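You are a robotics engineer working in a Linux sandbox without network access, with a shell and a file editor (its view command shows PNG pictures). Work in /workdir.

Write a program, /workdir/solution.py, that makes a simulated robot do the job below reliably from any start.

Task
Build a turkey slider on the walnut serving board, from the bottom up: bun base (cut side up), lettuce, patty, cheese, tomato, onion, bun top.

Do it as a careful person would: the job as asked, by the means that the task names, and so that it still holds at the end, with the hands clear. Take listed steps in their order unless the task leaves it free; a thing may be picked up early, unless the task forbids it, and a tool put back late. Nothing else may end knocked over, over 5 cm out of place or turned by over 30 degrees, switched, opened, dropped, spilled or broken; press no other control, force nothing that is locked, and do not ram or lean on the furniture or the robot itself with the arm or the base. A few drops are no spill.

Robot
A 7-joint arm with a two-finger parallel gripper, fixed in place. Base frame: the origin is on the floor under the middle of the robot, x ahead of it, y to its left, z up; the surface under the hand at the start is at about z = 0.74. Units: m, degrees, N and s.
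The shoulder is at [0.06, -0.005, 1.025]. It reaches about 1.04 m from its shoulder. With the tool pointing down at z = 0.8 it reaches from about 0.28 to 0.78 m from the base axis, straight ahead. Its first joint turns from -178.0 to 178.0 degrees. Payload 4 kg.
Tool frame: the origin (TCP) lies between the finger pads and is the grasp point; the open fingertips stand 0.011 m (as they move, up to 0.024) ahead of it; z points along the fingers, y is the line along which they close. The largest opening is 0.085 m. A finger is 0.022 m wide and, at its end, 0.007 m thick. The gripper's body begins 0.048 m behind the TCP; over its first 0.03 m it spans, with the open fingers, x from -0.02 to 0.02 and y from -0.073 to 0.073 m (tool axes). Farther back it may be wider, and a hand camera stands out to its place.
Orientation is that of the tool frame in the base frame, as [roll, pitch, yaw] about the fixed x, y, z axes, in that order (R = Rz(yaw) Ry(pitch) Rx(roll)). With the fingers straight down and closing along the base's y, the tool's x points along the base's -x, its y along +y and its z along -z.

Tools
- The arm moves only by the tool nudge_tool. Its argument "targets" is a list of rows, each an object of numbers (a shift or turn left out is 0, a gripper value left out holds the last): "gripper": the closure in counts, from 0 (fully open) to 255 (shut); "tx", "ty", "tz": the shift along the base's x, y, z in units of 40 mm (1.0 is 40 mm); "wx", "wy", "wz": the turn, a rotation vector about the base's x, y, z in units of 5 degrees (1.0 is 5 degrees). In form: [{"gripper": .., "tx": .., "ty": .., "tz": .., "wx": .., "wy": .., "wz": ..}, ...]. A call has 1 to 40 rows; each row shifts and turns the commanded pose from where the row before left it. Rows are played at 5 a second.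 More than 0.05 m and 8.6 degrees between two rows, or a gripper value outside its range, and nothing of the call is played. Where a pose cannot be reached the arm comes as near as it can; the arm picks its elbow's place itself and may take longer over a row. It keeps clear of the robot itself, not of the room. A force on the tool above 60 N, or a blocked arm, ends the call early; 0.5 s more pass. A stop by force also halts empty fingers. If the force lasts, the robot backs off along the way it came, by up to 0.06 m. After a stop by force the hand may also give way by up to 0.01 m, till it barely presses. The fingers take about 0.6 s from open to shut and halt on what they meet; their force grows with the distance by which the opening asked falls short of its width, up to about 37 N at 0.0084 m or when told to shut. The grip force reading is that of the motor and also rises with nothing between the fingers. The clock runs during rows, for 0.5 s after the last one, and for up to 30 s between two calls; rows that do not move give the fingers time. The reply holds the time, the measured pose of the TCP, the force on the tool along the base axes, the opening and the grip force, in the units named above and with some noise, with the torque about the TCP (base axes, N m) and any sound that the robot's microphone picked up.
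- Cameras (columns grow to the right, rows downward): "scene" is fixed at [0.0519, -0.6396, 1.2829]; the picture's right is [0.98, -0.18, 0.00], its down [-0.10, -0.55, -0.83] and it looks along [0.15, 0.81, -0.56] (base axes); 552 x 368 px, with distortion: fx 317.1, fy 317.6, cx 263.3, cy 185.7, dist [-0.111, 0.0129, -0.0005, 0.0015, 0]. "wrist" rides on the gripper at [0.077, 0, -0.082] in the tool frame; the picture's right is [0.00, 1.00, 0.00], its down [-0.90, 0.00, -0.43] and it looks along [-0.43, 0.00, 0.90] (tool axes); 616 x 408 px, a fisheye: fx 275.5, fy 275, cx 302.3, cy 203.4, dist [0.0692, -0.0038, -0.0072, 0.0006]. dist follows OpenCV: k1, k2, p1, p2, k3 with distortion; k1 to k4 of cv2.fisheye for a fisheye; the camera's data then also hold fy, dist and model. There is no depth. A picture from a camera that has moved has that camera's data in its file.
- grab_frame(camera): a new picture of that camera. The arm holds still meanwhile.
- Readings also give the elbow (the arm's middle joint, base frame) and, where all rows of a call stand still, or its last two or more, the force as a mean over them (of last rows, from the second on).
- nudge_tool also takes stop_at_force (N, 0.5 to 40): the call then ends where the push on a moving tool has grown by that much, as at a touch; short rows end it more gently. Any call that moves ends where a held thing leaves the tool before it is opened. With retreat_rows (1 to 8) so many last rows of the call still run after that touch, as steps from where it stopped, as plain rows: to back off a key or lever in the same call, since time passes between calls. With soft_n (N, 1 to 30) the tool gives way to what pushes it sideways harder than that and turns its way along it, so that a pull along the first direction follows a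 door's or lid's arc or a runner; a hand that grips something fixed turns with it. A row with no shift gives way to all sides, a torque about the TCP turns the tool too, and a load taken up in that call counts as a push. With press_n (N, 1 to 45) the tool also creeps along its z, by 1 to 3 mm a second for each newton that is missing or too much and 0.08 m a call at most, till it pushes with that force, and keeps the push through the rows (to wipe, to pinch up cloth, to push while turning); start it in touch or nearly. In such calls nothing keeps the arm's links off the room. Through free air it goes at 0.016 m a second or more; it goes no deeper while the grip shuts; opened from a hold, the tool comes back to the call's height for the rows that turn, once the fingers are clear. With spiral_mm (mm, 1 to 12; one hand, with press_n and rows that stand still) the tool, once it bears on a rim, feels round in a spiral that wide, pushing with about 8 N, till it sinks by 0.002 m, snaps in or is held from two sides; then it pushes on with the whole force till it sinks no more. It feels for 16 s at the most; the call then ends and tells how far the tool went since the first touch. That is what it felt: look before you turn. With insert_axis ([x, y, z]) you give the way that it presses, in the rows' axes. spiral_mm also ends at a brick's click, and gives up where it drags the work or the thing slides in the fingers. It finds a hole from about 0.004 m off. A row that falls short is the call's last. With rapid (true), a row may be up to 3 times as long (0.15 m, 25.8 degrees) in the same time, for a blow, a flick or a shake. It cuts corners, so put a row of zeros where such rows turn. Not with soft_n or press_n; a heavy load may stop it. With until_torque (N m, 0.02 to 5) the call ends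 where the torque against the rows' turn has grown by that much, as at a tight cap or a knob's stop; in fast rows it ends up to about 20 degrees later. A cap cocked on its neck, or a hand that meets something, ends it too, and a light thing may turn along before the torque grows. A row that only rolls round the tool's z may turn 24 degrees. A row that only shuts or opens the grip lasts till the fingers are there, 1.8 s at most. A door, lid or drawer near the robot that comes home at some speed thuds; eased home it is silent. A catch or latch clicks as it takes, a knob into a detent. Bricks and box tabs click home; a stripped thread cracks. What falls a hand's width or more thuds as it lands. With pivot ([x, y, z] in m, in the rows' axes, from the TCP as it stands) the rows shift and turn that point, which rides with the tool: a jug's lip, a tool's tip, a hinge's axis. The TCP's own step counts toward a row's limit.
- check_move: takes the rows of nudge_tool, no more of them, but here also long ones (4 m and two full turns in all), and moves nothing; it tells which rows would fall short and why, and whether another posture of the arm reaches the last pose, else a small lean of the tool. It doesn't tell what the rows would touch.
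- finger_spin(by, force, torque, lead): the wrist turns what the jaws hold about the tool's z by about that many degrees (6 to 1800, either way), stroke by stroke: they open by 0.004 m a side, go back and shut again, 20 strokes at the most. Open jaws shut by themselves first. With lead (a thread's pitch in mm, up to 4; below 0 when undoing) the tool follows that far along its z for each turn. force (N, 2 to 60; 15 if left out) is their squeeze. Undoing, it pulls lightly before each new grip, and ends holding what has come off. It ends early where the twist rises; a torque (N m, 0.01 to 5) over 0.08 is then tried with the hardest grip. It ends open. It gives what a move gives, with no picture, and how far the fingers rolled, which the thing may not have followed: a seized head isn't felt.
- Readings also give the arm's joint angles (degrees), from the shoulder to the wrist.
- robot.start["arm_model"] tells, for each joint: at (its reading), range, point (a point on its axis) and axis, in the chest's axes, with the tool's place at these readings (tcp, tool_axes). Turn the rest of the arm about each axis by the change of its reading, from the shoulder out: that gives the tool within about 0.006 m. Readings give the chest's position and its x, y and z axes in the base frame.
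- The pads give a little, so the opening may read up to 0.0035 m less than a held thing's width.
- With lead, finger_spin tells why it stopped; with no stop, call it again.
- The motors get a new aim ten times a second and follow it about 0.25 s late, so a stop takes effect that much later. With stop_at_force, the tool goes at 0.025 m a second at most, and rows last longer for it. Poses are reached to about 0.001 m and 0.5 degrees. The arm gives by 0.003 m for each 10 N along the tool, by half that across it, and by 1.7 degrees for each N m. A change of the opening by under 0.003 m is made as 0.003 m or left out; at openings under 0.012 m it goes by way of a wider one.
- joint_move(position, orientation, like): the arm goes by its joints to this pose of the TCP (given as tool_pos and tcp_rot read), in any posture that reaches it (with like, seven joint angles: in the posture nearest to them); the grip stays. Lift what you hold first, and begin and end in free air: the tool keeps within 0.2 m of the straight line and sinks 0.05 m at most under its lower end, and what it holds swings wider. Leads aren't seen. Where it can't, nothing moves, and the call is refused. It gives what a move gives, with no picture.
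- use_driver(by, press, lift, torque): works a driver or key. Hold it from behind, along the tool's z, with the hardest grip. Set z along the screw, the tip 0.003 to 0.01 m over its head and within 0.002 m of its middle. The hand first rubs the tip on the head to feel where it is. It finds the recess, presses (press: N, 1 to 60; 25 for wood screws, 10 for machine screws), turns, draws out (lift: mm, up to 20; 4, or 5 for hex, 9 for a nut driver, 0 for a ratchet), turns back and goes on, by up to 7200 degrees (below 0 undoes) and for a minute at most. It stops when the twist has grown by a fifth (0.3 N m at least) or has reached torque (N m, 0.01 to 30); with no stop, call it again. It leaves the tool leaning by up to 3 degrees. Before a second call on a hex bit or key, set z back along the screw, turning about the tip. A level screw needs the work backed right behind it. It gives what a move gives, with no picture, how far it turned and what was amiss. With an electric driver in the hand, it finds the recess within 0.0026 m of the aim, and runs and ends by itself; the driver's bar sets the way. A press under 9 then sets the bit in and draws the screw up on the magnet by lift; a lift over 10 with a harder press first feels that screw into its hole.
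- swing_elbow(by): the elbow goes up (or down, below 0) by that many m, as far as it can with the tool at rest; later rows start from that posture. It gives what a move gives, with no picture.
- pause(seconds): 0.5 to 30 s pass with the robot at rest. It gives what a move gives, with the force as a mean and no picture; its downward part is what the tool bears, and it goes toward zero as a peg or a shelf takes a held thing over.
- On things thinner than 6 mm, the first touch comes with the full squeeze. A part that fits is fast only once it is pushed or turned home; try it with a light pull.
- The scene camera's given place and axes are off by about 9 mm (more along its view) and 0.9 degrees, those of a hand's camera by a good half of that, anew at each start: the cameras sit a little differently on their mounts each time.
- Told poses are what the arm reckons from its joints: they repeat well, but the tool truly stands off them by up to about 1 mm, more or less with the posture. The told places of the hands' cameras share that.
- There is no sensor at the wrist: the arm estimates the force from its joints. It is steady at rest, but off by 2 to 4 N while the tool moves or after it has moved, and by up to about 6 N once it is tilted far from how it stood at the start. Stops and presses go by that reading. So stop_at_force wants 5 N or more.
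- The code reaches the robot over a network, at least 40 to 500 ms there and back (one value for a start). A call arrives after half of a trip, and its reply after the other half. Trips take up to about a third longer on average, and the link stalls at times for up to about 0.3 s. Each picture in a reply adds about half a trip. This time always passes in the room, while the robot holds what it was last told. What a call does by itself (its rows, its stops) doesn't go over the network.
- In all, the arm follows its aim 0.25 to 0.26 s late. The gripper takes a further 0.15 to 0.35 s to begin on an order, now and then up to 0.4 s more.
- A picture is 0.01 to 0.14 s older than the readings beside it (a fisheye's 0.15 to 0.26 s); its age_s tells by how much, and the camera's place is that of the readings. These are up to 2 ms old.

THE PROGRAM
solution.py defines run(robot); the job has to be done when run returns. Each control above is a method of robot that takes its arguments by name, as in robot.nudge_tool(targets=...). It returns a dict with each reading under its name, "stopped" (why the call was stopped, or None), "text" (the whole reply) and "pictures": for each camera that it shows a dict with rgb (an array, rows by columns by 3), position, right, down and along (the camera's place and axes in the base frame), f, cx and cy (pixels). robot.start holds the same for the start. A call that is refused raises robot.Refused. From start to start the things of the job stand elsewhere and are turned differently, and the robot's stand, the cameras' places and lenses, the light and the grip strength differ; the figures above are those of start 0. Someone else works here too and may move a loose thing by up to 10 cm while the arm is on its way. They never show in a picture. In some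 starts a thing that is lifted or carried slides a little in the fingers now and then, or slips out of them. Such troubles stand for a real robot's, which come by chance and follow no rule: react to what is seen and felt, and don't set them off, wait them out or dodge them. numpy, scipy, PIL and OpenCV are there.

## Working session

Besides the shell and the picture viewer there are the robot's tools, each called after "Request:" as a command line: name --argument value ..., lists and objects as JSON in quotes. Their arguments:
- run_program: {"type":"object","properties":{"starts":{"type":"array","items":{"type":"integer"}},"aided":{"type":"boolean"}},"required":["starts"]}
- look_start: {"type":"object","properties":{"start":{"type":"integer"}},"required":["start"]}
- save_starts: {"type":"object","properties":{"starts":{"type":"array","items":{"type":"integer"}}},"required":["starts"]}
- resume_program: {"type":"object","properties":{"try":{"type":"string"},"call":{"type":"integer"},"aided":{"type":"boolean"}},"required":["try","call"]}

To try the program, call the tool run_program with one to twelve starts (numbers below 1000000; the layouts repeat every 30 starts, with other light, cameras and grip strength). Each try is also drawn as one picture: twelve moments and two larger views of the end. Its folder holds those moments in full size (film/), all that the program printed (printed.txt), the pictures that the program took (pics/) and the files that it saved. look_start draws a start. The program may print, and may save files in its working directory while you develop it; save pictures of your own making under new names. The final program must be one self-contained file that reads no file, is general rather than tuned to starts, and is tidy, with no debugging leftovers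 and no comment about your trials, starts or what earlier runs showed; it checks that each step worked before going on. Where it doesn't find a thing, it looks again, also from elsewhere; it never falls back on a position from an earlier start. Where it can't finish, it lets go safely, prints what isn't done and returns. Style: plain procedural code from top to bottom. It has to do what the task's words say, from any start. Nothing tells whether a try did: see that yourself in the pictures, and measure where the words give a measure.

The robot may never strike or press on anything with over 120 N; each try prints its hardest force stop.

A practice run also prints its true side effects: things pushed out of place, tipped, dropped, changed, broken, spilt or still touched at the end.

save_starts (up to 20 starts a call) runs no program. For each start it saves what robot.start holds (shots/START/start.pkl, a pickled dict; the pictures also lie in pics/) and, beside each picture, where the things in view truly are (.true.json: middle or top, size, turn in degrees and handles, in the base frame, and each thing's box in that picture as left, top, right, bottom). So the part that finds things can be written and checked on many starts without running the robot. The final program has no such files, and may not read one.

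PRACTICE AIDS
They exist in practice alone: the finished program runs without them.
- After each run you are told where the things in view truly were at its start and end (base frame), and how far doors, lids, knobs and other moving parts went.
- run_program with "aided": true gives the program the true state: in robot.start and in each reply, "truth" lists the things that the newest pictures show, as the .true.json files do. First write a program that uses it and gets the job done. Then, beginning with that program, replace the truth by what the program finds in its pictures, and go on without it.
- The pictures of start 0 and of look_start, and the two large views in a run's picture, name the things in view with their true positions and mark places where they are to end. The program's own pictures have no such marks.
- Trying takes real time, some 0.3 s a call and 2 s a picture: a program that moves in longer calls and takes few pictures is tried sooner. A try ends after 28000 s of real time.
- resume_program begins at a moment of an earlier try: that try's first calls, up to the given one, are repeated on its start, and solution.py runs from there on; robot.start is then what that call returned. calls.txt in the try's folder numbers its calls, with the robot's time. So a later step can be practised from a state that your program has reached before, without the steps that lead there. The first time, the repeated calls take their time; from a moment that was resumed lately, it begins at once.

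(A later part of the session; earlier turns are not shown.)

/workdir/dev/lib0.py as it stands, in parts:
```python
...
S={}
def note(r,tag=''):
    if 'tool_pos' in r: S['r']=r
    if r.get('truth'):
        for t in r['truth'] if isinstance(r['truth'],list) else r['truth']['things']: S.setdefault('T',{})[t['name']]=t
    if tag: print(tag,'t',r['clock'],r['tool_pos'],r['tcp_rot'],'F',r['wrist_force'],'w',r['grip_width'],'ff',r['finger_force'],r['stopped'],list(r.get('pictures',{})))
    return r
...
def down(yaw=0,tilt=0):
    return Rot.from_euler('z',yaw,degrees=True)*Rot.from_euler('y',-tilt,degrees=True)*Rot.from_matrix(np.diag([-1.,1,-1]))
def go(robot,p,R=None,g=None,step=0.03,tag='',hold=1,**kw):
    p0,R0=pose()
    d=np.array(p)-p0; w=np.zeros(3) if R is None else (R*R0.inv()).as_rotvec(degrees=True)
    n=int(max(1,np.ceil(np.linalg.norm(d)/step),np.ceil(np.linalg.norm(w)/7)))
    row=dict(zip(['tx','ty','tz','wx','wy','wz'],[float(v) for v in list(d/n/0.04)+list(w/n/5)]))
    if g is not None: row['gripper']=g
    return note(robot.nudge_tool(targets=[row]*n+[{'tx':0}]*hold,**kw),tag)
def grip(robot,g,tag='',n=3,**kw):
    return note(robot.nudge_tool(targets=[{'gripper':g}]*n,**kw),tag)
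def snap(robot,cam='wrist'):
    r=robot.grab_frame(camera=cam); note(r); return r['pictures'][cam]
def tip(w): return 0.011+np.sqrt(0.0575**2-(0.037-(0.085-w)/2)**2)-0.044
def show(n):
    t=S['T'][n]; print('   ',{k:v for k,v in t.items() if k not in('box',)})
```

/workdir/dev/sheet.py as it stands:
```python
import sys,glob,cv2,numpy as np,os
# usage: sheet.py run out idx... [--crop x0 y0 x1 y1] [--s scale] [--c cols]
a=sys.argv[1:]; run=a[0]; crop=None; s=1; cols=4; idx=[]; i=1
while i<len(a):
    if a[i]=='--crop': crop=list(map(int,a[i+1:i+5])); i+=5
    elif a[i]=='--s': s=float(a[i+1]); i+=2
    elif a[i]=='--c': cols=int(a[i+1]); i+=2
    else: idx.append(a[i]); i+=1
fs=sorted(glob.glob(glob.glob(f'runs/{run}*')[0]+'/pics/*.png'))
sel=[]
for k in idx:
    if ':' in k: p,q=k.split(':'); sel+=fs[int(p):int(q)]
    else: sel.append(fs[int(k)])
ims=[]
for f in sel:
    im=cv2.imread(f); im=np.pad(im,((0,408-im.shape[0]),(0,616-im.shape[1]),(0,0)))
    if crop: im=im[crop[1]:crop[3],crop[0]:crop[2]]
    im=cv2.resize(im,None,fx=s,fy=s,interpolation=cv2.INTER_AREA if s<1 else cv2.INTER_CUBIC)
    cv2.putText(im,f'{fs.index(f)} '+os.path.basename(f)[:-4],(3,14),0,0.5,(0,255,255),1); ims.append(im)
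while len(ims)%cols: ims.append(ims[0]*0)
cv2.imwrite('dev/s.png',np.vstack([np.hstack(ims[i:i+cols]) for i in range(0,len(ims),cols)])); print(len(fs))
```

View /workdir/dev/s.png

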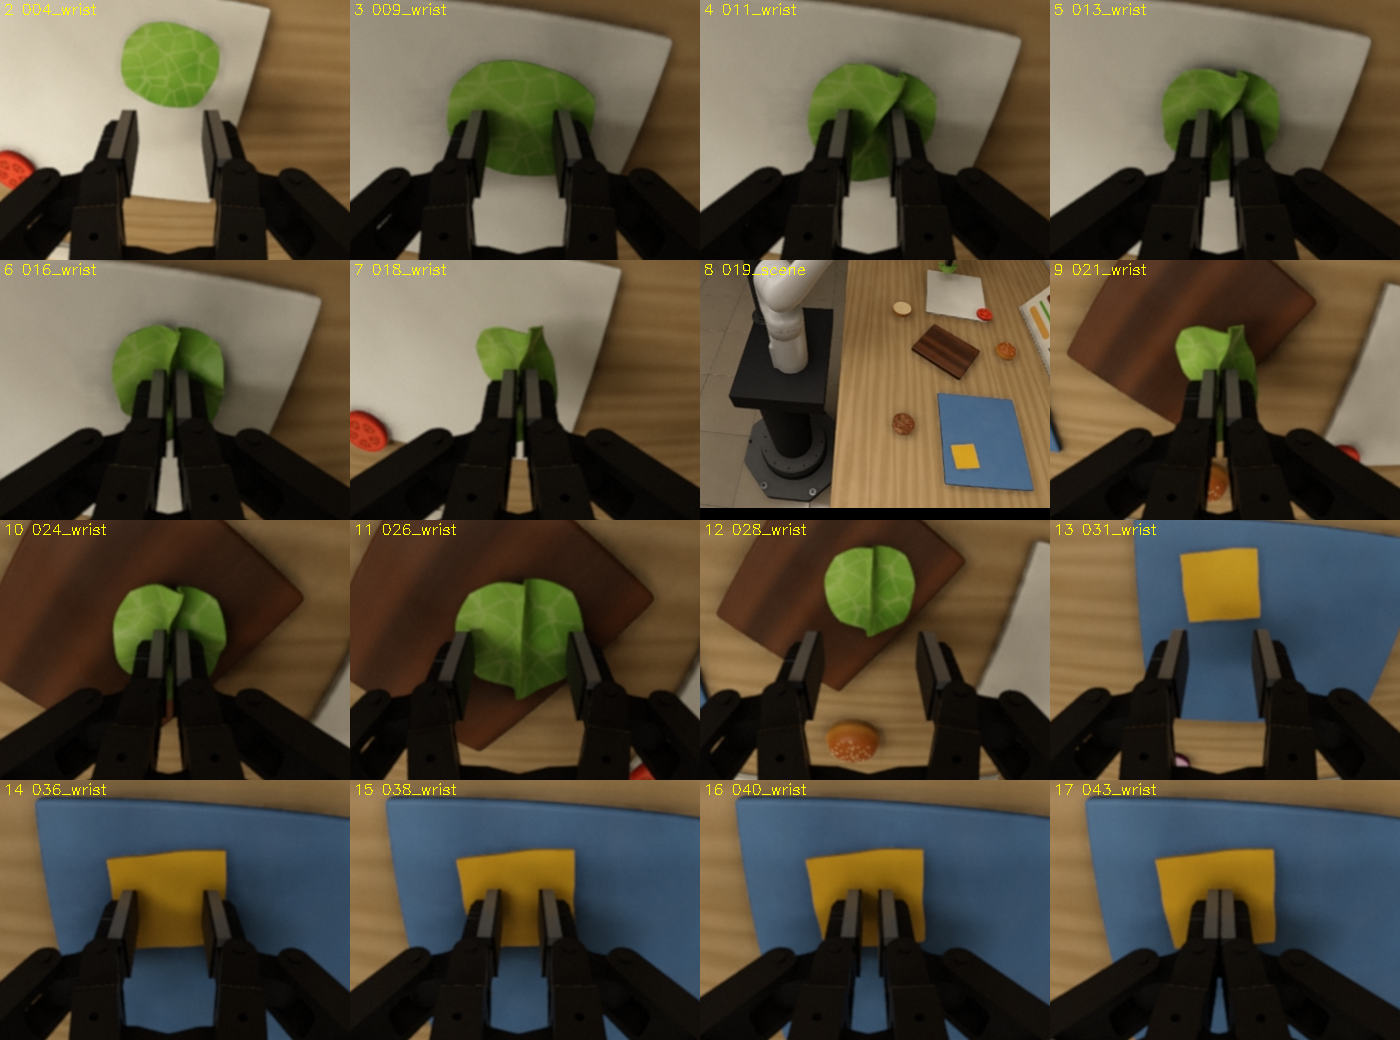

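```bash
cd /workdir; python3 - <<'E'
s=open('dev/lib0.py').read()
s=s.replace("""t=S['T'][n]; print('   ',{k:v for k,v in t.items() if k not in('box',)})""","""t=S['T'][n]; c=np.array(t['centre']); k=np.array(t.get('own_corners',t['corners']))
    print('     ',n,t['centre'],'top',t['top_z'],'open',t.get('lies_open'),'sides',np.round(np.linalg.norm(k-np.roll(k,1,0),axis=1)*1000),'z',k[:,2])""")
s=s.replace("r['stopped'],list(r.get('pictures',{})))","(r['stopped'] or '')[:60])")
open('dev/lib0.py','w').write(s)
E
cat dev/lib0.py > solution.py; cat >> solution.py <<'E'
def run(robot):
    note(robot.start,'start')
    B=np.array(S['T']['walnut serving board']['centre'])
    r=go(robot,[0.45,0.1,1.0],down(),tag='mid')
    name='cheese slice'
    for g0,pn in ((160,4),(160,7),(160,12),(185,12),(140,7)):
        print('TRY',g0,pn)
        c=np.array(S['T'][name]['centre'])
        go(robot,[c[0],c[1],0.785],down(),g=g0)
        r=go(robot,[c[0],c[1],0.765],down(),step=0.002,tag='touch',stop_at_force=5)
        grip(robot,g0,'press',n=5,press_n=pn)
        note(robot.nudge_tool(targets=[{'gripper':int(g)} for g in np.linspace(g0,255,8)]+[{'gripper':255}]*2,press_n=pn),'shut')
        go(robot,[c[0],c[1],0.83],down(),step=0.01,tag='lift');snap(robot);show(name)
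        go(robot,[c[0],c[1],0.785],down(),step=0.01)
        r=go(robot,[c[0],c[1],0.765],down(),step=0.002,tag='touch',stop_at_force=5)
        note(robot.nudge_tool(targets=[{'gripper':int(g)} for g in np.linspace(255,g0-10,8)]+[{'gripper':g0-10}]*2),'spread')
        go(robot,[c[0],c[1],0.83],down(),step=0.01,tag='up');snap(robot);show(name)
E
```

```text
(no output)
```

Request:
run_program --starts '[10]' --aided true

```text
start 10: the program ran to its end; ended at 120 s after 56 calls; force stops 0; side effects: none; picture: runs/006_start10/film.png
truly, at the start (base frame, m): bun base middle [0.387, 0.222, 0.749]; lettuce leaf middle [0.547, 0.376, 0.75], its own corners [[0.532, 0.411, 0.751], [0.514, 0.358, 0.751], [0.562, 0.342, 0.751], [0.581, 0.394, 0.751]], 100% lying open; fried turkey patty middle [0.363, -0.174, 0.747]; cheese slice middle [0.501, -0.248, 0.75], its own corners [[0.472, -0.223, 0.75], [0.476, -0.277, 0.75], [0.53, -0.273, 0.75], [0.526, -0.218, 0.75]], 100% lying open; tomato slice middle [0.658, 0.216, 0.753]; red onion slice middle [0.741, -0.31, 0.744]; bun top middle [0.689, 0.071, 0.752]; walnut serving board middle [0.505, 0.063, 0.748], turned -39.0 degrees; prep board middle [0.584, 0.319, 0.744], turned -99.0 degrees
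truly, at the end (base frame, m): bun base middle [0.387, 0.222, 0.749]; fried turkey patty middle [0.363, -0.174, 0.747]; cheese slice middle [0.502, -0.249, 0.755], its own corners [[0.473, -0.231, 0.75], [0.478, -0.27, 0.754], [0.531, -0.265, 0.75], [0.527, -0.228, 0.752]], 80% lying open; tomato slice middle [0.658, 0.216, 0.753]; red onion slice middle [0.741, -0.31, 0.744]; bun top middle [0.689, 0.071, 0.752]; walnut serving board middle [0.505, 0.063, 0.748], turned -39.0 degrees; prep board middle [0.553, -0.201, 0.744], turned -93.0 degrees
5, 0.7758] [-180.0, -0.1, -179.6] F [-1.5, 1.4, 2.1] w 0.0044 ff 5.9 stopped in row 7: the force on the tool changed by as much a
spread t 77.1 [0.5014, -0.2475, 0.7755] [-179.7, 0.2, -179.5] F [-0.7, 0.9, 0.4] w 0.0348 ff 0.1 
up t 79.1 [0.5011, -0.2467, 0.8306] [179.9, 0.3, 180.0] F [0.9, 1.2, 0.2] w 0.0348 ff 0.1 
      cheese slice [0.501, -0.248, 0.755] top 0.765 open 0.82 sides [53. 41. 54. 40.] z [0.75  0.752 0.75  0.752]
TRY 185 12
touch t 82.8 [0.5009, -0.2482, 0.7754] [179.9, -0.2, -180.0] F [-0.5, 1.9, 2.0] w 0.0228 ff 0.0 stopped in row 8: the force on the tool changed by as much a
press t 84.5 [0.5011, -0.2483, 0.775] [180.0, -0.2, -180.0] F [-3.4, 3.0, 12.7] w 0.0232 ff 0.9 
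shut t 87.7 [0.5023, -0.2489, 0.7754] [-179.9, 0.1, 179.7] F [-0.5, 2.5, 11.4] w 0.004 ff 27.9 
lift t 89.8 [0.4994, -0.2471, 0.8238] [179.9, -0.2, -179.9] F [0.5, 1.2, -0.1] w 0.0036 ff 27.4 
      cheese slice [0.5, -0.247, 0.801] top 0.815 open 0.38 sides [53. 21. 53. 19.] z [0.794 0.791 0.792 0.791]
touch t 93.7 [0.5014, -0.2484, 0.7771] [179.9, -0.2, -179.9] F [2.4, -0.9, 3.5] w 0.0036 ff 27.5 stopped in row 7: the force on the tool changed by as much a
spread t 96.6 [0.5012, -0.2484, 0.7767] [179.9, 0.2, -179.9] F [2.9, -0.8, 1.7] w 0.0268 ff 0.0 
up t 98.6 [0.5011, -0.2475, 0.8299] [180.0, -0.2, 180.0] F [-1.2, -0.2, 1.5] w 0.0268 ff 0.1 
      cheese slice [0.502, -0.248, 0.754] top 0.764 open 0.83 sides [54. 42. 53. 40.] z [0.75  0.754 0.75  0.753]
TRY 140 7
touch t 102.4 [0.5026, -0.248, 0.7741] [-179.9, 0.1, 179.8] F [-0.9, -0.7, 1.8] w 0.038 ff 0.4 stopped in row 8: the force on the tool changed by as much a
press t 104.0 [0.5027, -0.2481, 0.7738] [-179.8, 0.2, 179.8] F [-2.4, -0.1, 6.8] w 0.038 ff 0.6 
shut t 108.3 [0.5027, -0.2492, 0.7754] [-179.9, 0.3, 179.7] F [-1.6, -1.5, 6.4] w 0.0036 ff 35.8 
lift t 110.4 [0.5015, -0.2472, 0.8267] [179.8, -0.2, -179.8] F [0.7, -1.4, 0.7] w 0.0036 ff 35.5 
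      cheese slice [0.5, -0.247, 0.81] top 0.826 open 0.21 sides [52. 17. 53. 13.] z [0.802 0.796 0.802 0.799]
touch t 114.7 [0.5024, -0.2477, 0.7763] [-179.7, 0.3, 179.8] F [-0.2, -0.4, 2.7] w 0.0036 ff 35.7 stopped in row 8: the force on the tool changed by as much a
spread t 117.5 [0.5022, -0.2474, 0.7753] [-179.7, 0.3, 179.8] F [0.0, -1.1, 1.1] w 0.0416 ff 0.0 
up t 119.6 [0.502, -0.2487, 0.8302] [-179.9, 0.0, -179.9] F [0.1, 0.0, -0.3] w 0.0416 ff 0.0 
      cheese slice [0.502, -0.249, 0.755] top 0.766 open 0.8 sides [54. 40. 53. 37.] z [0.75  0.754 0.75  0.752]
```

```bash
cd /workdir; cat $(ls -d runs/* | tail -1)/printed.txt | cut -c1-220; python3 dev/sheet.py 006 2:12 --crop 170 100 440 330 --c 5
```

```text
start t 0.0 [0.4386, 0.3213, 0.984] [180.0, 0.0, -179.9] F [0.0, 0.0, 0.0] w 0.0853 ff 0.1 
mid t 2.5 [0.4495, 0.0989, 1.0] [180.0, 0.0, -179.9] F [-1.3, 1.2, 0.4] w 0.0853 ff 0.1 
TRY 160 4
touch t 8.4 [0.5011, -0.2477, 0.7749] [179.9, -0.1, 179.8] F [-0.5, -1.3, 1.0] w 0.0316 ff 0.0 stopped in row 8: the force on the tool changed by as much a
press t 10.0 [0.5012, -0.2477, 0.7747] [-180.0, -0.1, 179.8] F [-1.2, -1.1, 3.8] w 0.0316 ff 0.3 
shut t 17.9 [0.5015, -0.2482, 0.7756] [-179.7, 0.3, -179.9] F [-0.6, -1.5, 4.3] w 0.0044 ff 10.2 
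lift t 20.0 [0.5008, -0.2474, 0.829] [179.8, -0.2, -179.8] F [-0.5, 0.6, 0.7] w 0.0044 ff 9.0 
      cheese slice [0.5, -0.247, 0.801] top 0.816 open 0.41 sides [53. 26. 53. 21.] z [0.796 0.786 0.793 0.79 ]
touch t 24.2 [0.5012, -0.2476, 0.7764] [-179.7, 0.3, 179.7] F [0.7, -0.4, 2.8] w 0.0044 ff 9.4 stopped in row 7: the force on the tool changed by as much a
spread t 27.6 [0.5009, -0.2478, 0.7759] [-179.8, 0.2, 179.7] F [0.7, -0.1, 1.4] w 0.0356 ff 0.1 
up t 29.7 [0.501, -0.2481, 0.8298] [179.8, 0.2, -179.9] F [-0.7, 0.6, 0.9] w 0.0356 ff 0.1 
      cheese slice [0.501, -0.248, 0.753] top 0.763 open 0.94 sides [54. 49. 54. 42.] z [0.75 0.75 0.75 0.75]
TRY 160 7
touch t 33.4 [0.5011, -0.2484, 0.7746] [179.9, -0.2, -179.9] F [0.3, 0.5, 1.6] w 0.0316 ff 0.0 stopped in row 8: the force on the tool changed by as much a
press t 35.1 [0.5012, -0.2485, 0.7744] [180.0, -0.2, -179.9] F [-1.1, 1.2, 6.7] w 0.0316 ff 0.1 
shut t 44.1 [0.5018, -0.2483, 0.7754] [-179.5, 0.1, 179.9] F [-0.5, 0.2, 7.0] w 0.0044 ff 12.1 
lift t 46.2 [0.5005, -0.2478, 0.8268] [179.9, -0.1, 179.9] F [0.0, 0.5, 0.2] w 0.004 ff 11.4 
      cheese slice [0.5, -0.248, 0.806] top 0.822 open 0.32 sides [54. 20. 52. 14.] z [0.796 0.791 0.799 0.796]
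touch t 50.5 [0.5008, -0.2483, 0.776] [179.9, -0.2, 179.9] F [-1.0, 0.3, 2.2] w 0.004 ff 10.9 stopped in row 8: the force on the tool changed by as much a
spread t 53.2 [0.5006, -0.2481, 0.7756] [179.9, -0.2, -179.7] F [-1.0, 0.5, -0.5] w 0.0348 ff 0.1 
up t 55.2 [0.5009, -0.2481, 0.8303] [180.0, 0.2, 180.0] F [0.6, 0.0, 0.3] w 0.0348 ff 0.2 
      cheese slice [0.501, -0.247, 0.754] top 0.765 open 0.86 sides [54. 42. 53. 40.] z [0.75  0.752 0.75  0.752]
TRY 160 12
touch t 58.8 [0.502, -0.2469, 0.775] [180.0, -0.3, -179.9] F [1.1, -0.4, 1.3] w 0.032 ff 0.0 stopped in row 7: the force on the tool changed by as much a
press t 60.5 [0.5021, -0.2471, 0.7745] [-179.9, -0.1, -179.9] F [-0.2, 0.9, 12.2] w 0.032 ff 1.3 
shut t 68.3 [0.5036, -0.2474, 0.7752] [-179.6, 0.4, 179.9] F [2.4, 0.1, 12.0] w 0.0048 ff 7.5 
lift t 70.5 [0.4984, -0.2468, 0.8238] [179.5, -0.7, 179.9] F [1.0, -0.2, -0.7] w 0.0044 ff 5.8 
      cheese slice [0.498, -0.246, 0.804] top 0.819 open 0.29 sides [54. 18. 52. 15.] z [0.797 0.79  0.796 0.793]
touch t 74.4 [0.5018, -0.2475, 0.7758] [-180.0, -0.1, -179.6] F [-1.5, 1.4, 2.1] w 0.0044 ff 5.9 stopped in row 7: the force on the tool changed by as much a
spread t 77.1 [0.5014, -0.2475, 0.7755] [-179.7, 0.2, -179.5] F [-0.7, 0.9, 0.4] w 0.0348 ff 0.1 
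up t 79.1 [0.5011, -0.2467, 0.8306] [179.9, 0.3, 180.0] F [0.9, 1.2, 0.2] w 0.0348 ff 0.1 
      cheese slice [0.501, -0.248, 0.755] top 0.765 open 0.82 sides [53. 41. 54. 40.] z [0.75  0.752 0.75  0.752]
TRY 185 12
touch t 82.8 [0.5009, -0.2482, 0.7754] [179.9, -0.2, -180.0] F [-0.5, 1.9, 2.0] w 0.0228 ff 0.0 stopped in row 8: the force on the tool changed by as much a
press t 84.5 [0.5011, -0.2483, 0.775] [180.0, -0.2, -180.0] F [-3.4, 3.0, 12.7] w 0.0232 ff 0.9 
shut t 87.7 [0.5023, -0.2489, 0.7754] [-179.9, 0.1, 179.7] F [-0.5, 2.5, 11.4] w 0.004 ff 27.9 
lift t 89.8 [0.4994, -0.2471, 0.8238] [179.9, -0.2, -179.9] F [0.5, 1.2, -0.1] w 0.0036 ff 27.4 
      cheese slice [0.5, -0.247, 0.801] top 0.815 open 0.38 sides [53. 21. 53. 19.] z [0.794 0.791 0.792 0.791]
touch t 93.7 [0.5014, -0.2484, 0.7771] [179.9, -0.2, -179.9] F [2.4, -0.9, 3.5] w 0.0036 ff 27.5 stopped in row 7: the force on the tool changed by as much a
spread t 96.6 [0.5012, -0.2484, 0.7767] [179.9, 0.2, -179.9] F [2.9, -0.8, 1.7] w 0.0268 ff 0.0 
up t 98.6 [0.5011, -0.2475, 0.8299] [180.0, -0.2, 180.0] F [-1.2, -0.2, 1.5] w 0.0268 ff 0.1 
      cheese slice [0.502, -0.248, 0.754] top 0.764 open 0.83 sides [54. 42. 53. 40.] z [0.75  0.754 0.75  0.753]
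TRY 140 7
touch t 102.4 [0.5026, -0.248, 0.7741] [-179.9, 0.1, 179.8] F [-0.9, -0.7, 1.8] w 0.038 ff 0.4 stopped in row 8: the force on the tool changed by as much a
press t 104.0 [0.5027, -0.2481, 0.7738] [-179.8, 0.2, 179.8] F [-2.4, -0.1, 6.8] w 0.038 ff 0.6 
shut t 108.3 [0.5027, -0.2492, 0.7754] [-179.9, 0.3, 179.7] F [-1.6, -1.5, 6.4] w 0.0036 ff 35.8 
lift t 110.4 [0.5015, -0.2472, 0.8267] [179.8, -0.2, -179.8] F [0.7, -1.4, 0.7] w 0.0036 ff 35.5 
      cheese slice [0.5, -0.247, 0.81] top 0.826 open 0.21 sides [52. 17. 53. 13.] z [0.802 0.796 0.802 0.799]
touch t 114.7 [0.5024, -0.2477, 0.7763] [-179.7, 0.3, 179.8] F [-0.2, -0.4, 2.7] w 0.0036 ff 35.7 stopped in row 8: the force on the tool changed by as much a
spread t 117.5 [0.5022, -0.2474, 0.7753] [-179.7, 0.3, 179.8] F [0.0, -1.1, 1.1] w 0.0416 ff 0.0 
up t 119.6 [0.502, -0.2487, 0.8302] [-179.9, 0.0, -179.9] F [0.1, 0.0, -0.3] w 0.0416 ff 0.0 
      cheese slice [0.502, -0.249, 0.755] top 0.766 open 0.8 sides [54. 40. 53. 37.] z [0.75  0.754 0.75  0.752]
12
```

View /workdir/dev/s.png

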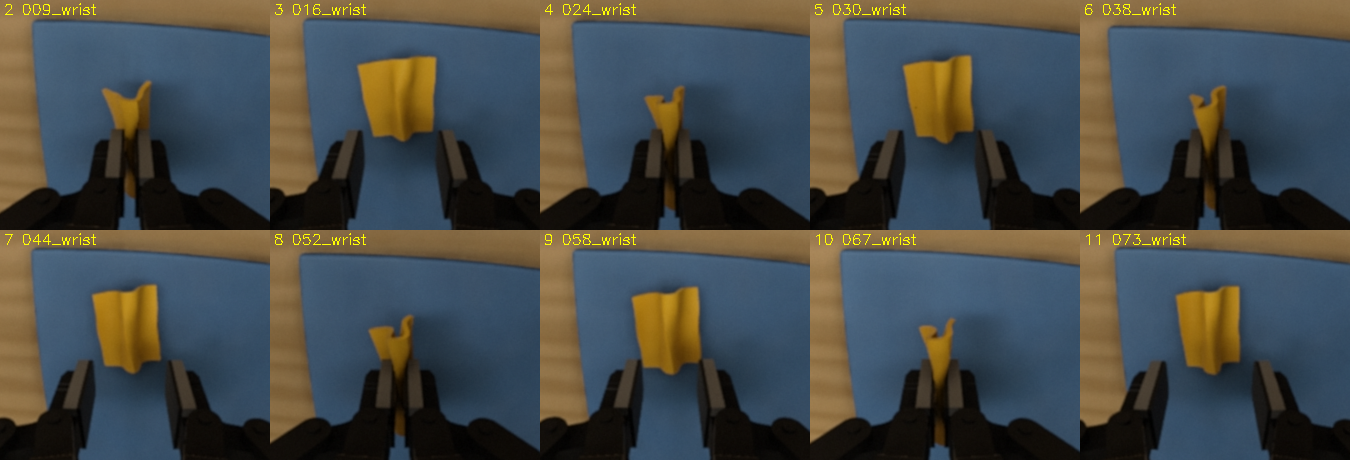

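```bash
cd /workdir; cat dev/lib0.py > solution.py; cat >> solution.py <<'E'
def cnt(w): return int(round(255*(1-w/0.085)))
def run(robot):
    note(robot.start,'start')
    r=go(robot,[0.45,0.1,1.0],down(),tag='mid'); snap(robot); snap(robot,'scene')
    for name,D,z in (('bun base',0.0592,0.74),('fried turkey patty',0.0565,0.74),('bun top',0.0596,0.74),('tomato slice',0.0514,0.749),('red onion slice',0.0473,0.74)):
        print('TRY',name)
        c=np.array(S['T'][name]['centre'])
        if name=='red onion slice': R=down(0,12)
        else: R=down()
        a=R.as_matrix()[:,2]
        p=np.array([c[0],c[1],z+0.002+(0.003 if name=='red onion slice' else 0)])-a*tip(D)
        go(robot,p+[0,0,0.09],R,g=cnt(D+0.02)); snap(robot)
        go(robot,p,R,step=0.01,hold=2); go(robot,p,R,hold=2,tag='down'); snap(robot)
        for d in (-1,0,1,2,3,5):
            grip(robot,cnt(D+0.006),n=2)
            r=grip(robot,cnt(D-d/1000),n=3); print('  d',d,'ask',round(0.085*(1-cnt(D-d/1000)/255),4),'w',r['grip_width'],'ff',r['finger_force'],r['wrist_force'])
        snap(robot)
        grip(robot,cnt(D+0.02)); go(robot,p+[0,0,0.09],R); snap(robot); show(name)
E
```

```text
(no output)
```

Request:
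run_program --starts '[10]' --aided true

```text
start 10: the program ran to its end; ended at 150 s after 108 calls; force stops 0; side effects: none; picture: runs/007_start10/film.png
truly, at the start (base frame, m): bun base middle [0.387, 0.222, 0.749]; lettuce leaf middle [0.547, 0.376, 0.75], its own corners [[0.532, 0.411, 0.751], [0.514, 0.358, 0.751], [0.562, 0.342, 0.751], [0.581, 0.394, 0.751]], 100% lying open; fried turkey patty middle [0.363, -0.174, 0.747]; cheese slice middle [0.501, -0.248, 0.75], its own corners [[0.472, -0.223, 0.75], [0.476, -0.277, 0.75], [0.53, -0.273, 0.75], [0.526, -0.218, 0.75]], 100% lying open; tomato slice middle [0.658, 0.216, 0.753]; red onion slice middle [0.741, -0.31, 0.744]; bun top middle [0.689, 0.071, 0.752]; walnut serving board middle [0.505, 0.063, 0.748], turned -39.0 degrees; prep board middle [0.584, 0.319, 0.744], turned -99.0 degrees
truly, at the end (base frame, m): bun base middle [0.387, 0.222, 0.749]; lettuce leaf middle [0.547, 0.376, 0.75], its own corners [[0.532, 0.411, 0.751], [0.514, 0.358, 0.751], [0.562, 0.342, 0.751], [0.581, 0.394, 0.751]], 100% lying open; fried turkey patty middle [0.363, -0.174, 0.747]; cheese slice middle [0.501, -0.248, 0.75], its own corners [[0.472, -0.223, 0.75], [0.476, -0.277, 0.75], [0.53, -0.273, 0.75], [0.526, -0.218, 0.75]], 100% lying open; tomato slice middle [0.658, 0.216, 0.754]; red onion slice middle [0.741, -0.31, 0.744]; bun top middle [0.689, 0.071, 0.752]; walnut serving board middle [0.505, 0.063, 0.748], turned -39.0 degrees; prep board middle [0.553, -0.201, 0.744], turned -93.0 degrees; recipe card middle [0.891, 0.067, 0.873], turned -90.0 degrees
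0.06 ff 0.0 [1.2, -0.2, -1.1]
  d 0 ask 0.0593 w 0.0592 ff 0.0 [1.2, -0.3, -1.2]
  d 1 ask 0.0583 w 0.0584 ff 0.3 [1.3, -0.4, -1.3]
  d 2 ask 0.0573 w 0.0572 ff 0.1 [1.3, -0.4, -1.2]
  d 3 ask 0.0563 w 0.0564 ff 0.4 [1.2, -0.4, -1.1]
  d 5 ask 0.0543 w 0.0545 ff 1.0 [1.2, -0.4, -1.0]
      bun base [0.387, 0.222, 0.749] top 0.757 open None sides [42. 41. 42. 42.] z [0.751 0.751 0.751 0.751]
TRY fried turkey patty
down t 39.9 [0.3634, -0.1743, 0.7616] [-179.9, 0.2, -179.9] F [-0.7, -0.7, -1.0] w 0.0765 ff 0.1 
  d -1 ask 0.0573 w 0.0576 ff 0.0 [-0.7, -0.7, -1.2]
  d 0 ask 0.0563 w 0.0564 ff 0.2 [-0.7, -0.5, -1.0]
  d 1 ask 0.0557 w 0.0555 ff 0.0 [-0.5, -0.6, -1.2]
  d 2 ask 0.0543 w 0.0548 ff 0.0 [-0.6, -0.4, -0.9]
  d 3 ask 0.0537 w 0.054 ff 0.8 [-0.6, -0.6, -0.8]
  d 5 ask 0.0513 w 0.052 ff 3.6 [-0.4, -0.5, -0.2]
      fried turkey patty [0.363, -0.174, 0.747] top 0.755 open None sides [40. 39. 44. 36.] z [0.748 0.748 0.747 0.747]
TRY bun top
down t 69.5 [0.6886, 0.0716, 0.7613] [-179.9, -0.1, -180.0] F [0.6, 1.2, 0.6] w 0.08 ff 0.0 
  d -1 ask 0.0607 w 0.0608 ff 0.1 [1.3, 0.7, 1.5]
  d 0 ask 0.0597 w 0.06 ff 0.0 [1.2, 0.8, 1.5]
  d 1 ask 0.0587 w 0.0592 ff 0.6 [1.2, 0.6, 1.6]
  d 2 ask 0.0577 w 0.058 ff 0.5 [1.2, 0.8, 1.7]
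  d 3 ask 0.0567 w 0.0572 ff 0.4 [1.4, 0.6, 1.7]
  d 5 ask 0.0547 w 0.0552 ff 0.7 [1.3, 0.6, 1.9]
      bun top [0.689, 0.071, 0.752] top 0.768 open None sides [42. 41. 42. 42.] z [0.748 0.748 0.748 0.748]
TRY tomato slice
down t 97.8 [0.6584, 0.2159, 0.7722] [-180.0, -0.1, -179.9] F [1.6, -2.1, 0.2] w 0.0712 ff 0.1 
  d -1 ask 0.0523 w 0.0524 ff 0.0 [1.5, -2.2, 0.1]
  d 0 ask 0.0513 w 0.0512 ff 0.9 [1.5, -1.8, 0.2]
  d 1 ask 0.0503 w 0.0504 ff 1.0 [1.6, -2.1, 0.5]
  d 2 ask 0.0493 w 0.05 ff 1.0 [1.4, -2.5, 0.8]
  d 3 ask 0.0483 w 0.0476 ff 3.5 [1.5, -2.4, 2.5]
  d 5 ask 0.0463 w 0.046 ff 5.0 [0.2, -2.1, 1.9]
      tomato slice [0.658, 0.216, 0.754] top 0.758 open None sides [36. 36. 36. 36.] z [0.753 0.754 0.753 0.754]
TRY red onion slice
down t 128.1 [0.7268, -0.2815, 0.8217] [-179.9, 11.5, 178.2] F [1.0, 1.2, 0.8] w 0.068 ff 0.0 
  d -1 ask 0.0483 w 0.0488 ff 0.0 [1.2, 1.1, 0.7]
  d 0 ask 0.0473 w 0.048 ff 0.1 [1.1, 1.0, 0.7]
  d 1 ask 0.0463 w 0.0467 ff 0.0 [1.2, 1.0, 0.7]
  d 2 ask 0.0453 w 0.0448 ff 0.0 [1.1, 1.0, 0.6]
  d 3 ask 0.0443 w 0.0448 ff 0.1 [1.0, 1.1, 0.6]
  d 5 ask 0.0423 w 0.0428 ff 0.0 [1.2, 1.0, 0.7]
      red onion slice [0.741, -0.31, 0.744] top 0.748 open None sides [34. 34. 34. 34.] z [0.744 0.744 0.744 0.744]
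```

```bash
cd /workdir; cat $(ls -d runs/* | tail -1)/printed.txt | cut -c1-220; python3 dev/sheet.py 007 4:24 --crop 170 100 440 330 --c 4
```

```text
start t 0.0 [0.4386, 0.3213, 0.984] [180.0, 0.0, -179.9] F [0.0, 0.0, 0.0] w 0.0853 ff 0.1 
mid t 2.5 [0.4495, 0.0989, 1.0] [180.0, 0.0, -179.9] F [-1.3, 1.2, 0.4] w 0.0853 ff 0.1 
TRY bun base
down t 9.6 [0.3874, 0.2224, 0.7609] [-180.0, 0.0, 179.6] F [1.4, -0.4, -1.2] w 0.0792 ff 0.1 
  d -1 ask 0.0603 w 0.06 ff 0.0 [1.2, -0.2, -1.1]
  d 0 ask 0.0593 w 0.0592 ff 0.0 [1.2, -0.3, -1.2]
  d 1 ask 0.0583 w 0.0584 ff 0.3 [1.3, -0.4, -1.3]
  d 2 ask 0.0573 w 0.0572 ff 0.1 [1.3, -0.4, -1.2]
  d 3 ask 0.0563 w 0.0564 ff 0.4 [1.2, -0.4, -1.1]
  d 5 ask 0.0543 w 0.0545 ff 1.0 [1.2, -0.4, -1.0]
      bun base [0.387, 0.222, 0.749] top 0.757 open None sides [42. 41. 42. 42.] z [0.751 0.751 0.751 0.751]
TRY fried turkey patty
down t 39.9 [0.3634, -0.1743, 0.7616] [-179.9, 0.2, -179.9] F [-0.7, -0.7, -1.0] w 0.0765 ff 0.1 
  d -1 ask 0.0573 w 0.0576 ff 0.0 [-0.7, -0.7, -1.2]
  d 0 ask 0.0563 w 0.0564 ff 0.2 [-0.7, -0.5, -1.0]
  d 1 ask 0.0557 w 0.0555 ff 0.0 [-0.5, -0.6, -1.2]
  d 2 ask 0.0543 w 0.0548 ff 0.0 [-0.6, -0.4, -0.9]
  d 3 ask 0.0537 w 0.054 ff 0.8 [-0.6, -0.6, -0.8]
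  d 5 ask 0.0513 w 0.052 ff 3.6 [-0.4, -0.5, -0.2]
      fried turkey patty [0.363, -0.174, 0.747] top 0.755 open None sides [40. 39. 44. 36.] z [0.748 0.748 0.747 0.747]
TRY bun top
down t 69.5 [0.6886, 0.0716, 0.7613] [-179.9, -0.1, -180.0] F [0.6, 1.2, 0.6] w 0.08 ff 0.0 
  d -1 ask 0.0607 w 0.0608 ff 0.1 [1.3, 0.7, 1.5]
  d 0 ask 0.0597 w 0.06 ff 0.0 [1.2, 0.8, 1.5]
  d 1 ask 0.0587 w 0.0592 ff 0.6 [1.2, 0.6, 1.6]
  d 2 ask 0.0577 w 0.058 ff 0.5 [1.2, 0.8, 1.7]
  d 3 ask 0.0567 w 0.0572 ff 0.4 [1.4, 0.6, 1.7]
  d 5 ask 0.0547 w 0.0552 ff 0.7 [1.3, 0.6, 1.9]
      bun top [0.689, 0.071, 0.752] top 0.768 open None sides [42. 41. 42. 42.] z [0.748 0.748 0.748 0.748]
TRY tomato slice
down t 97.8 [0.6584, 0.2159, 0.7722] [-180.0, -0.1, -179.9] F [1.6, -2.1, 0.2] w 0.0712 ff 0.1 
  d -1 ask 0.0523 w 0.0524 ff 0.0 [1.5, -2.2, 0.1]
  d 0 ask 0.0513 w 0.0512 ff 0.9 [1.5, -1.8, 0.2]
  d 1 ask 0.0503 w 0.0504 ff 1.0 [1.6, -2.1, 0.5]
  d 2 ask 0.0493 w 0.05 ff 1.0 [1.4, -2.5, 0.8]
  d 3 ask 0.0483 w 0.0476 ff 3.5 [1.5, -2.4, 2.5]
  d 5 ask 0.0463 w 0.046 ff 5.0 [0.2, -2.1, 1.9]
      tomato slice [0.658, 0.216, 0.754] top 0.758 open None sides [36. 36. 36. 36.] z [0.753 0.754 0.753 0.754]
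TRY red onion slice
down t 128.1 [0.7268, -0.2815, 0.8217] [-179.9, 11.5, 178.2] F [1.0, 1.2, 0.8] w 0.068 ff 0.0 
  d -1 ask 0.0483 w 0.0488 ff 0.0 [1.2, 1.1, 0.7]
  d 0 ask 0.0473 w 0.048 ff 0.1 [1.1, 1.0, 0.7]
  d 1 ask 0.0463 w 0.0467 ff 0.0 [1.2, 1.0, 0.7]
  d 2 ask 0.0453 w 0.0448 ff 0.0 [1.1, 1.0, 0.6]
  d 3 ask 0.0443 w 0.0448 ff 0.1 [1.0, 1.1, 0.6]
  d 5 ask 0.0423 w 0.0428 ff 0.0 [1.2, 1.0, 0.7]
      red onion slice [0.741, -0.31, 0.744] top 0.748 open None sides [34. 34. 34. 34.] z [0.744 0.744 0.744 0.744]
24
```

View /workdir/dev/s.png

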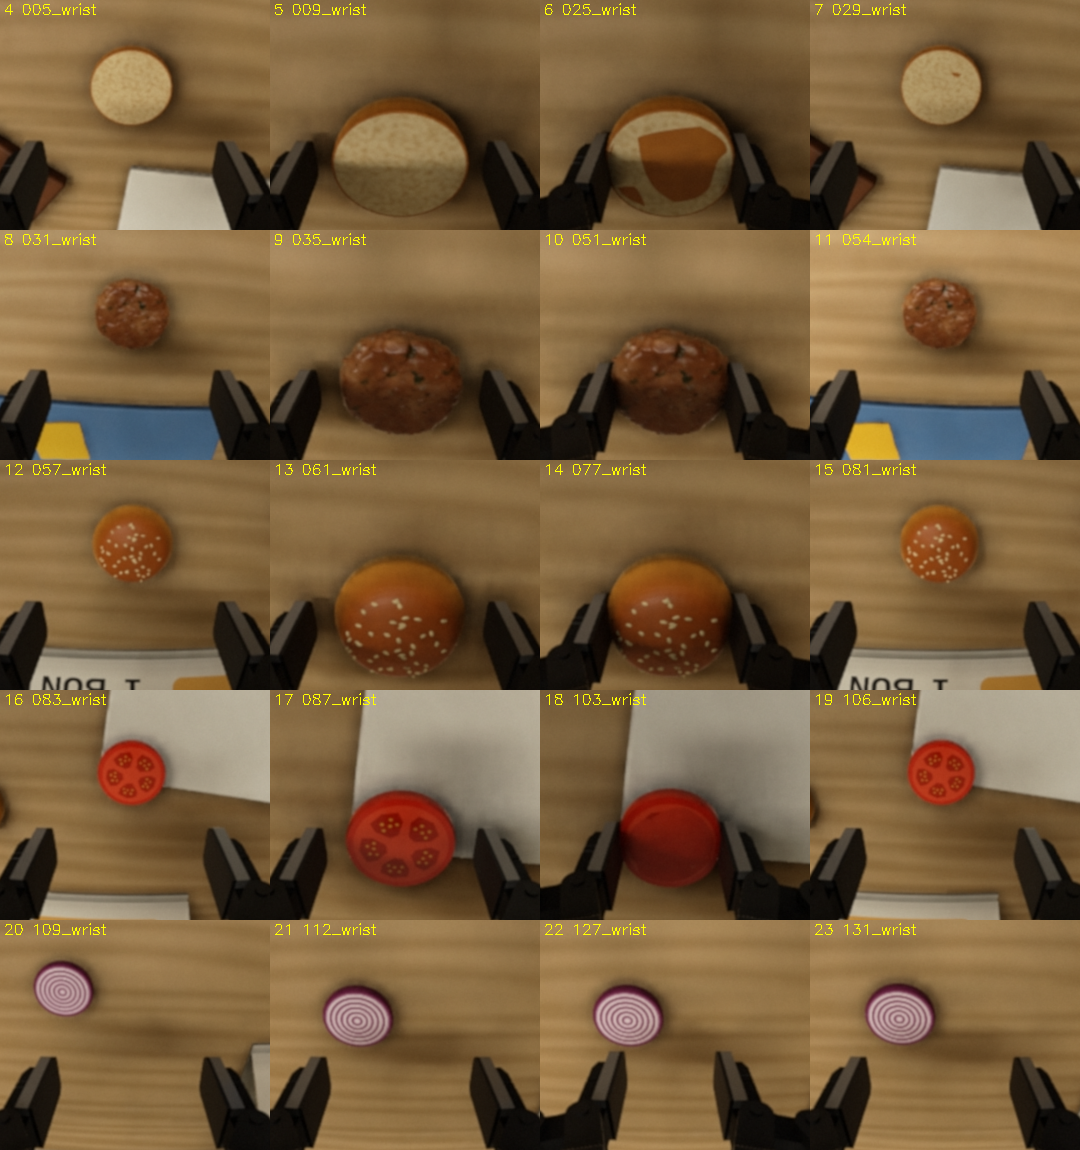

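```bash
cd /workdir; cat >> dev/lib0.py <<'E'
def cnt(w): return int(round(255*(1-w/0.085)))
def out(az=0,tilt=0):
    return Rot.from_euler('z',az,degrees=True)*Rot.from_euler('y',-tilt,degrees=True)*Rot.from_matrix(np.diag([1.,-1,-1]))
def home(robot):
    return note(robot.joint_move(position=[0.45,0,1.0],orientation=[180,0,0],like=[0,15,0,95,0,70,0]),'home')
E
cat dev/lib0.py > solution.py; cat >> solution.py <<'E'
def run(robot):
    note(robot.start,'start')
    key=round(robot.start['tool_pos'][0],2)
    w0,w1={0.44:(0.018,0.0),0.46:(0.024,0.0),0.42:(0.030,0.010),0.51:(0.040,0.016)}[key]
    print('TRY',w0,w1)
    r=home(robot); print(r['joint angles'])
    for name in ('lettuce leaf','cheese slice'):
        snap(robot)
        c=np.array(S['T'][name]['centre']); k=np.array(S['T'][name]['own_corners']); e=k[1]-k[0]
        az=(np.degrees(np.arctan2(e[1],e[0]))+45)%90-45; R=out(az)
        go(robot,[c[0],c[1],0.85],R,g=cnt(w0))
        go(robot,[c[0],c[1],0.780],R)
        r=go(robot,[c[0],c[1],0.765],R,step=0.001,tag='touch',stop_at_force=5); z=r['tool_pos'][2]
        grip(robot,cnt(w0),'press',n=3,press_n=5)
        note(robot.nudge_tool(targets=[{'gripper':cnt(w1)}]*3,press_n=5),'shut'); snap(robot)
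        go(robot,[c[0],c[1],0.83],R,step=0.01,tag='lift');snap(robot);show(name)
        go(robot,[c[0],c[1],z+0.003],R,step=0.01)
        grip(robot,cnt(w0),'open')
        go(robot,[c[0],c[1],0.81],R,step=0.01,tag='up');snap(robot);show(name)
        grip(robot,cnt(0.012))
        go(robot,[c[0],c[1],z+0.003],R,step=0.01)
        r=go(robot,[c[0],c[1],0.765],R,step=0.001,tag='touch',stop_at_force=5)
        note(robot.nudge_tool(targets=[{'gripper':cnt(0.012)}]*3+[{'gripper':cnt(w0+0.004)}]*4,press_n=4),'spread')
        go(robot,[c[0],c[1],0.81],R,step=0.01,tag='up');snap(robot);show(name)
        go(robot,[0.45,0,1.0],out())
E
```

```text
(no output)
```

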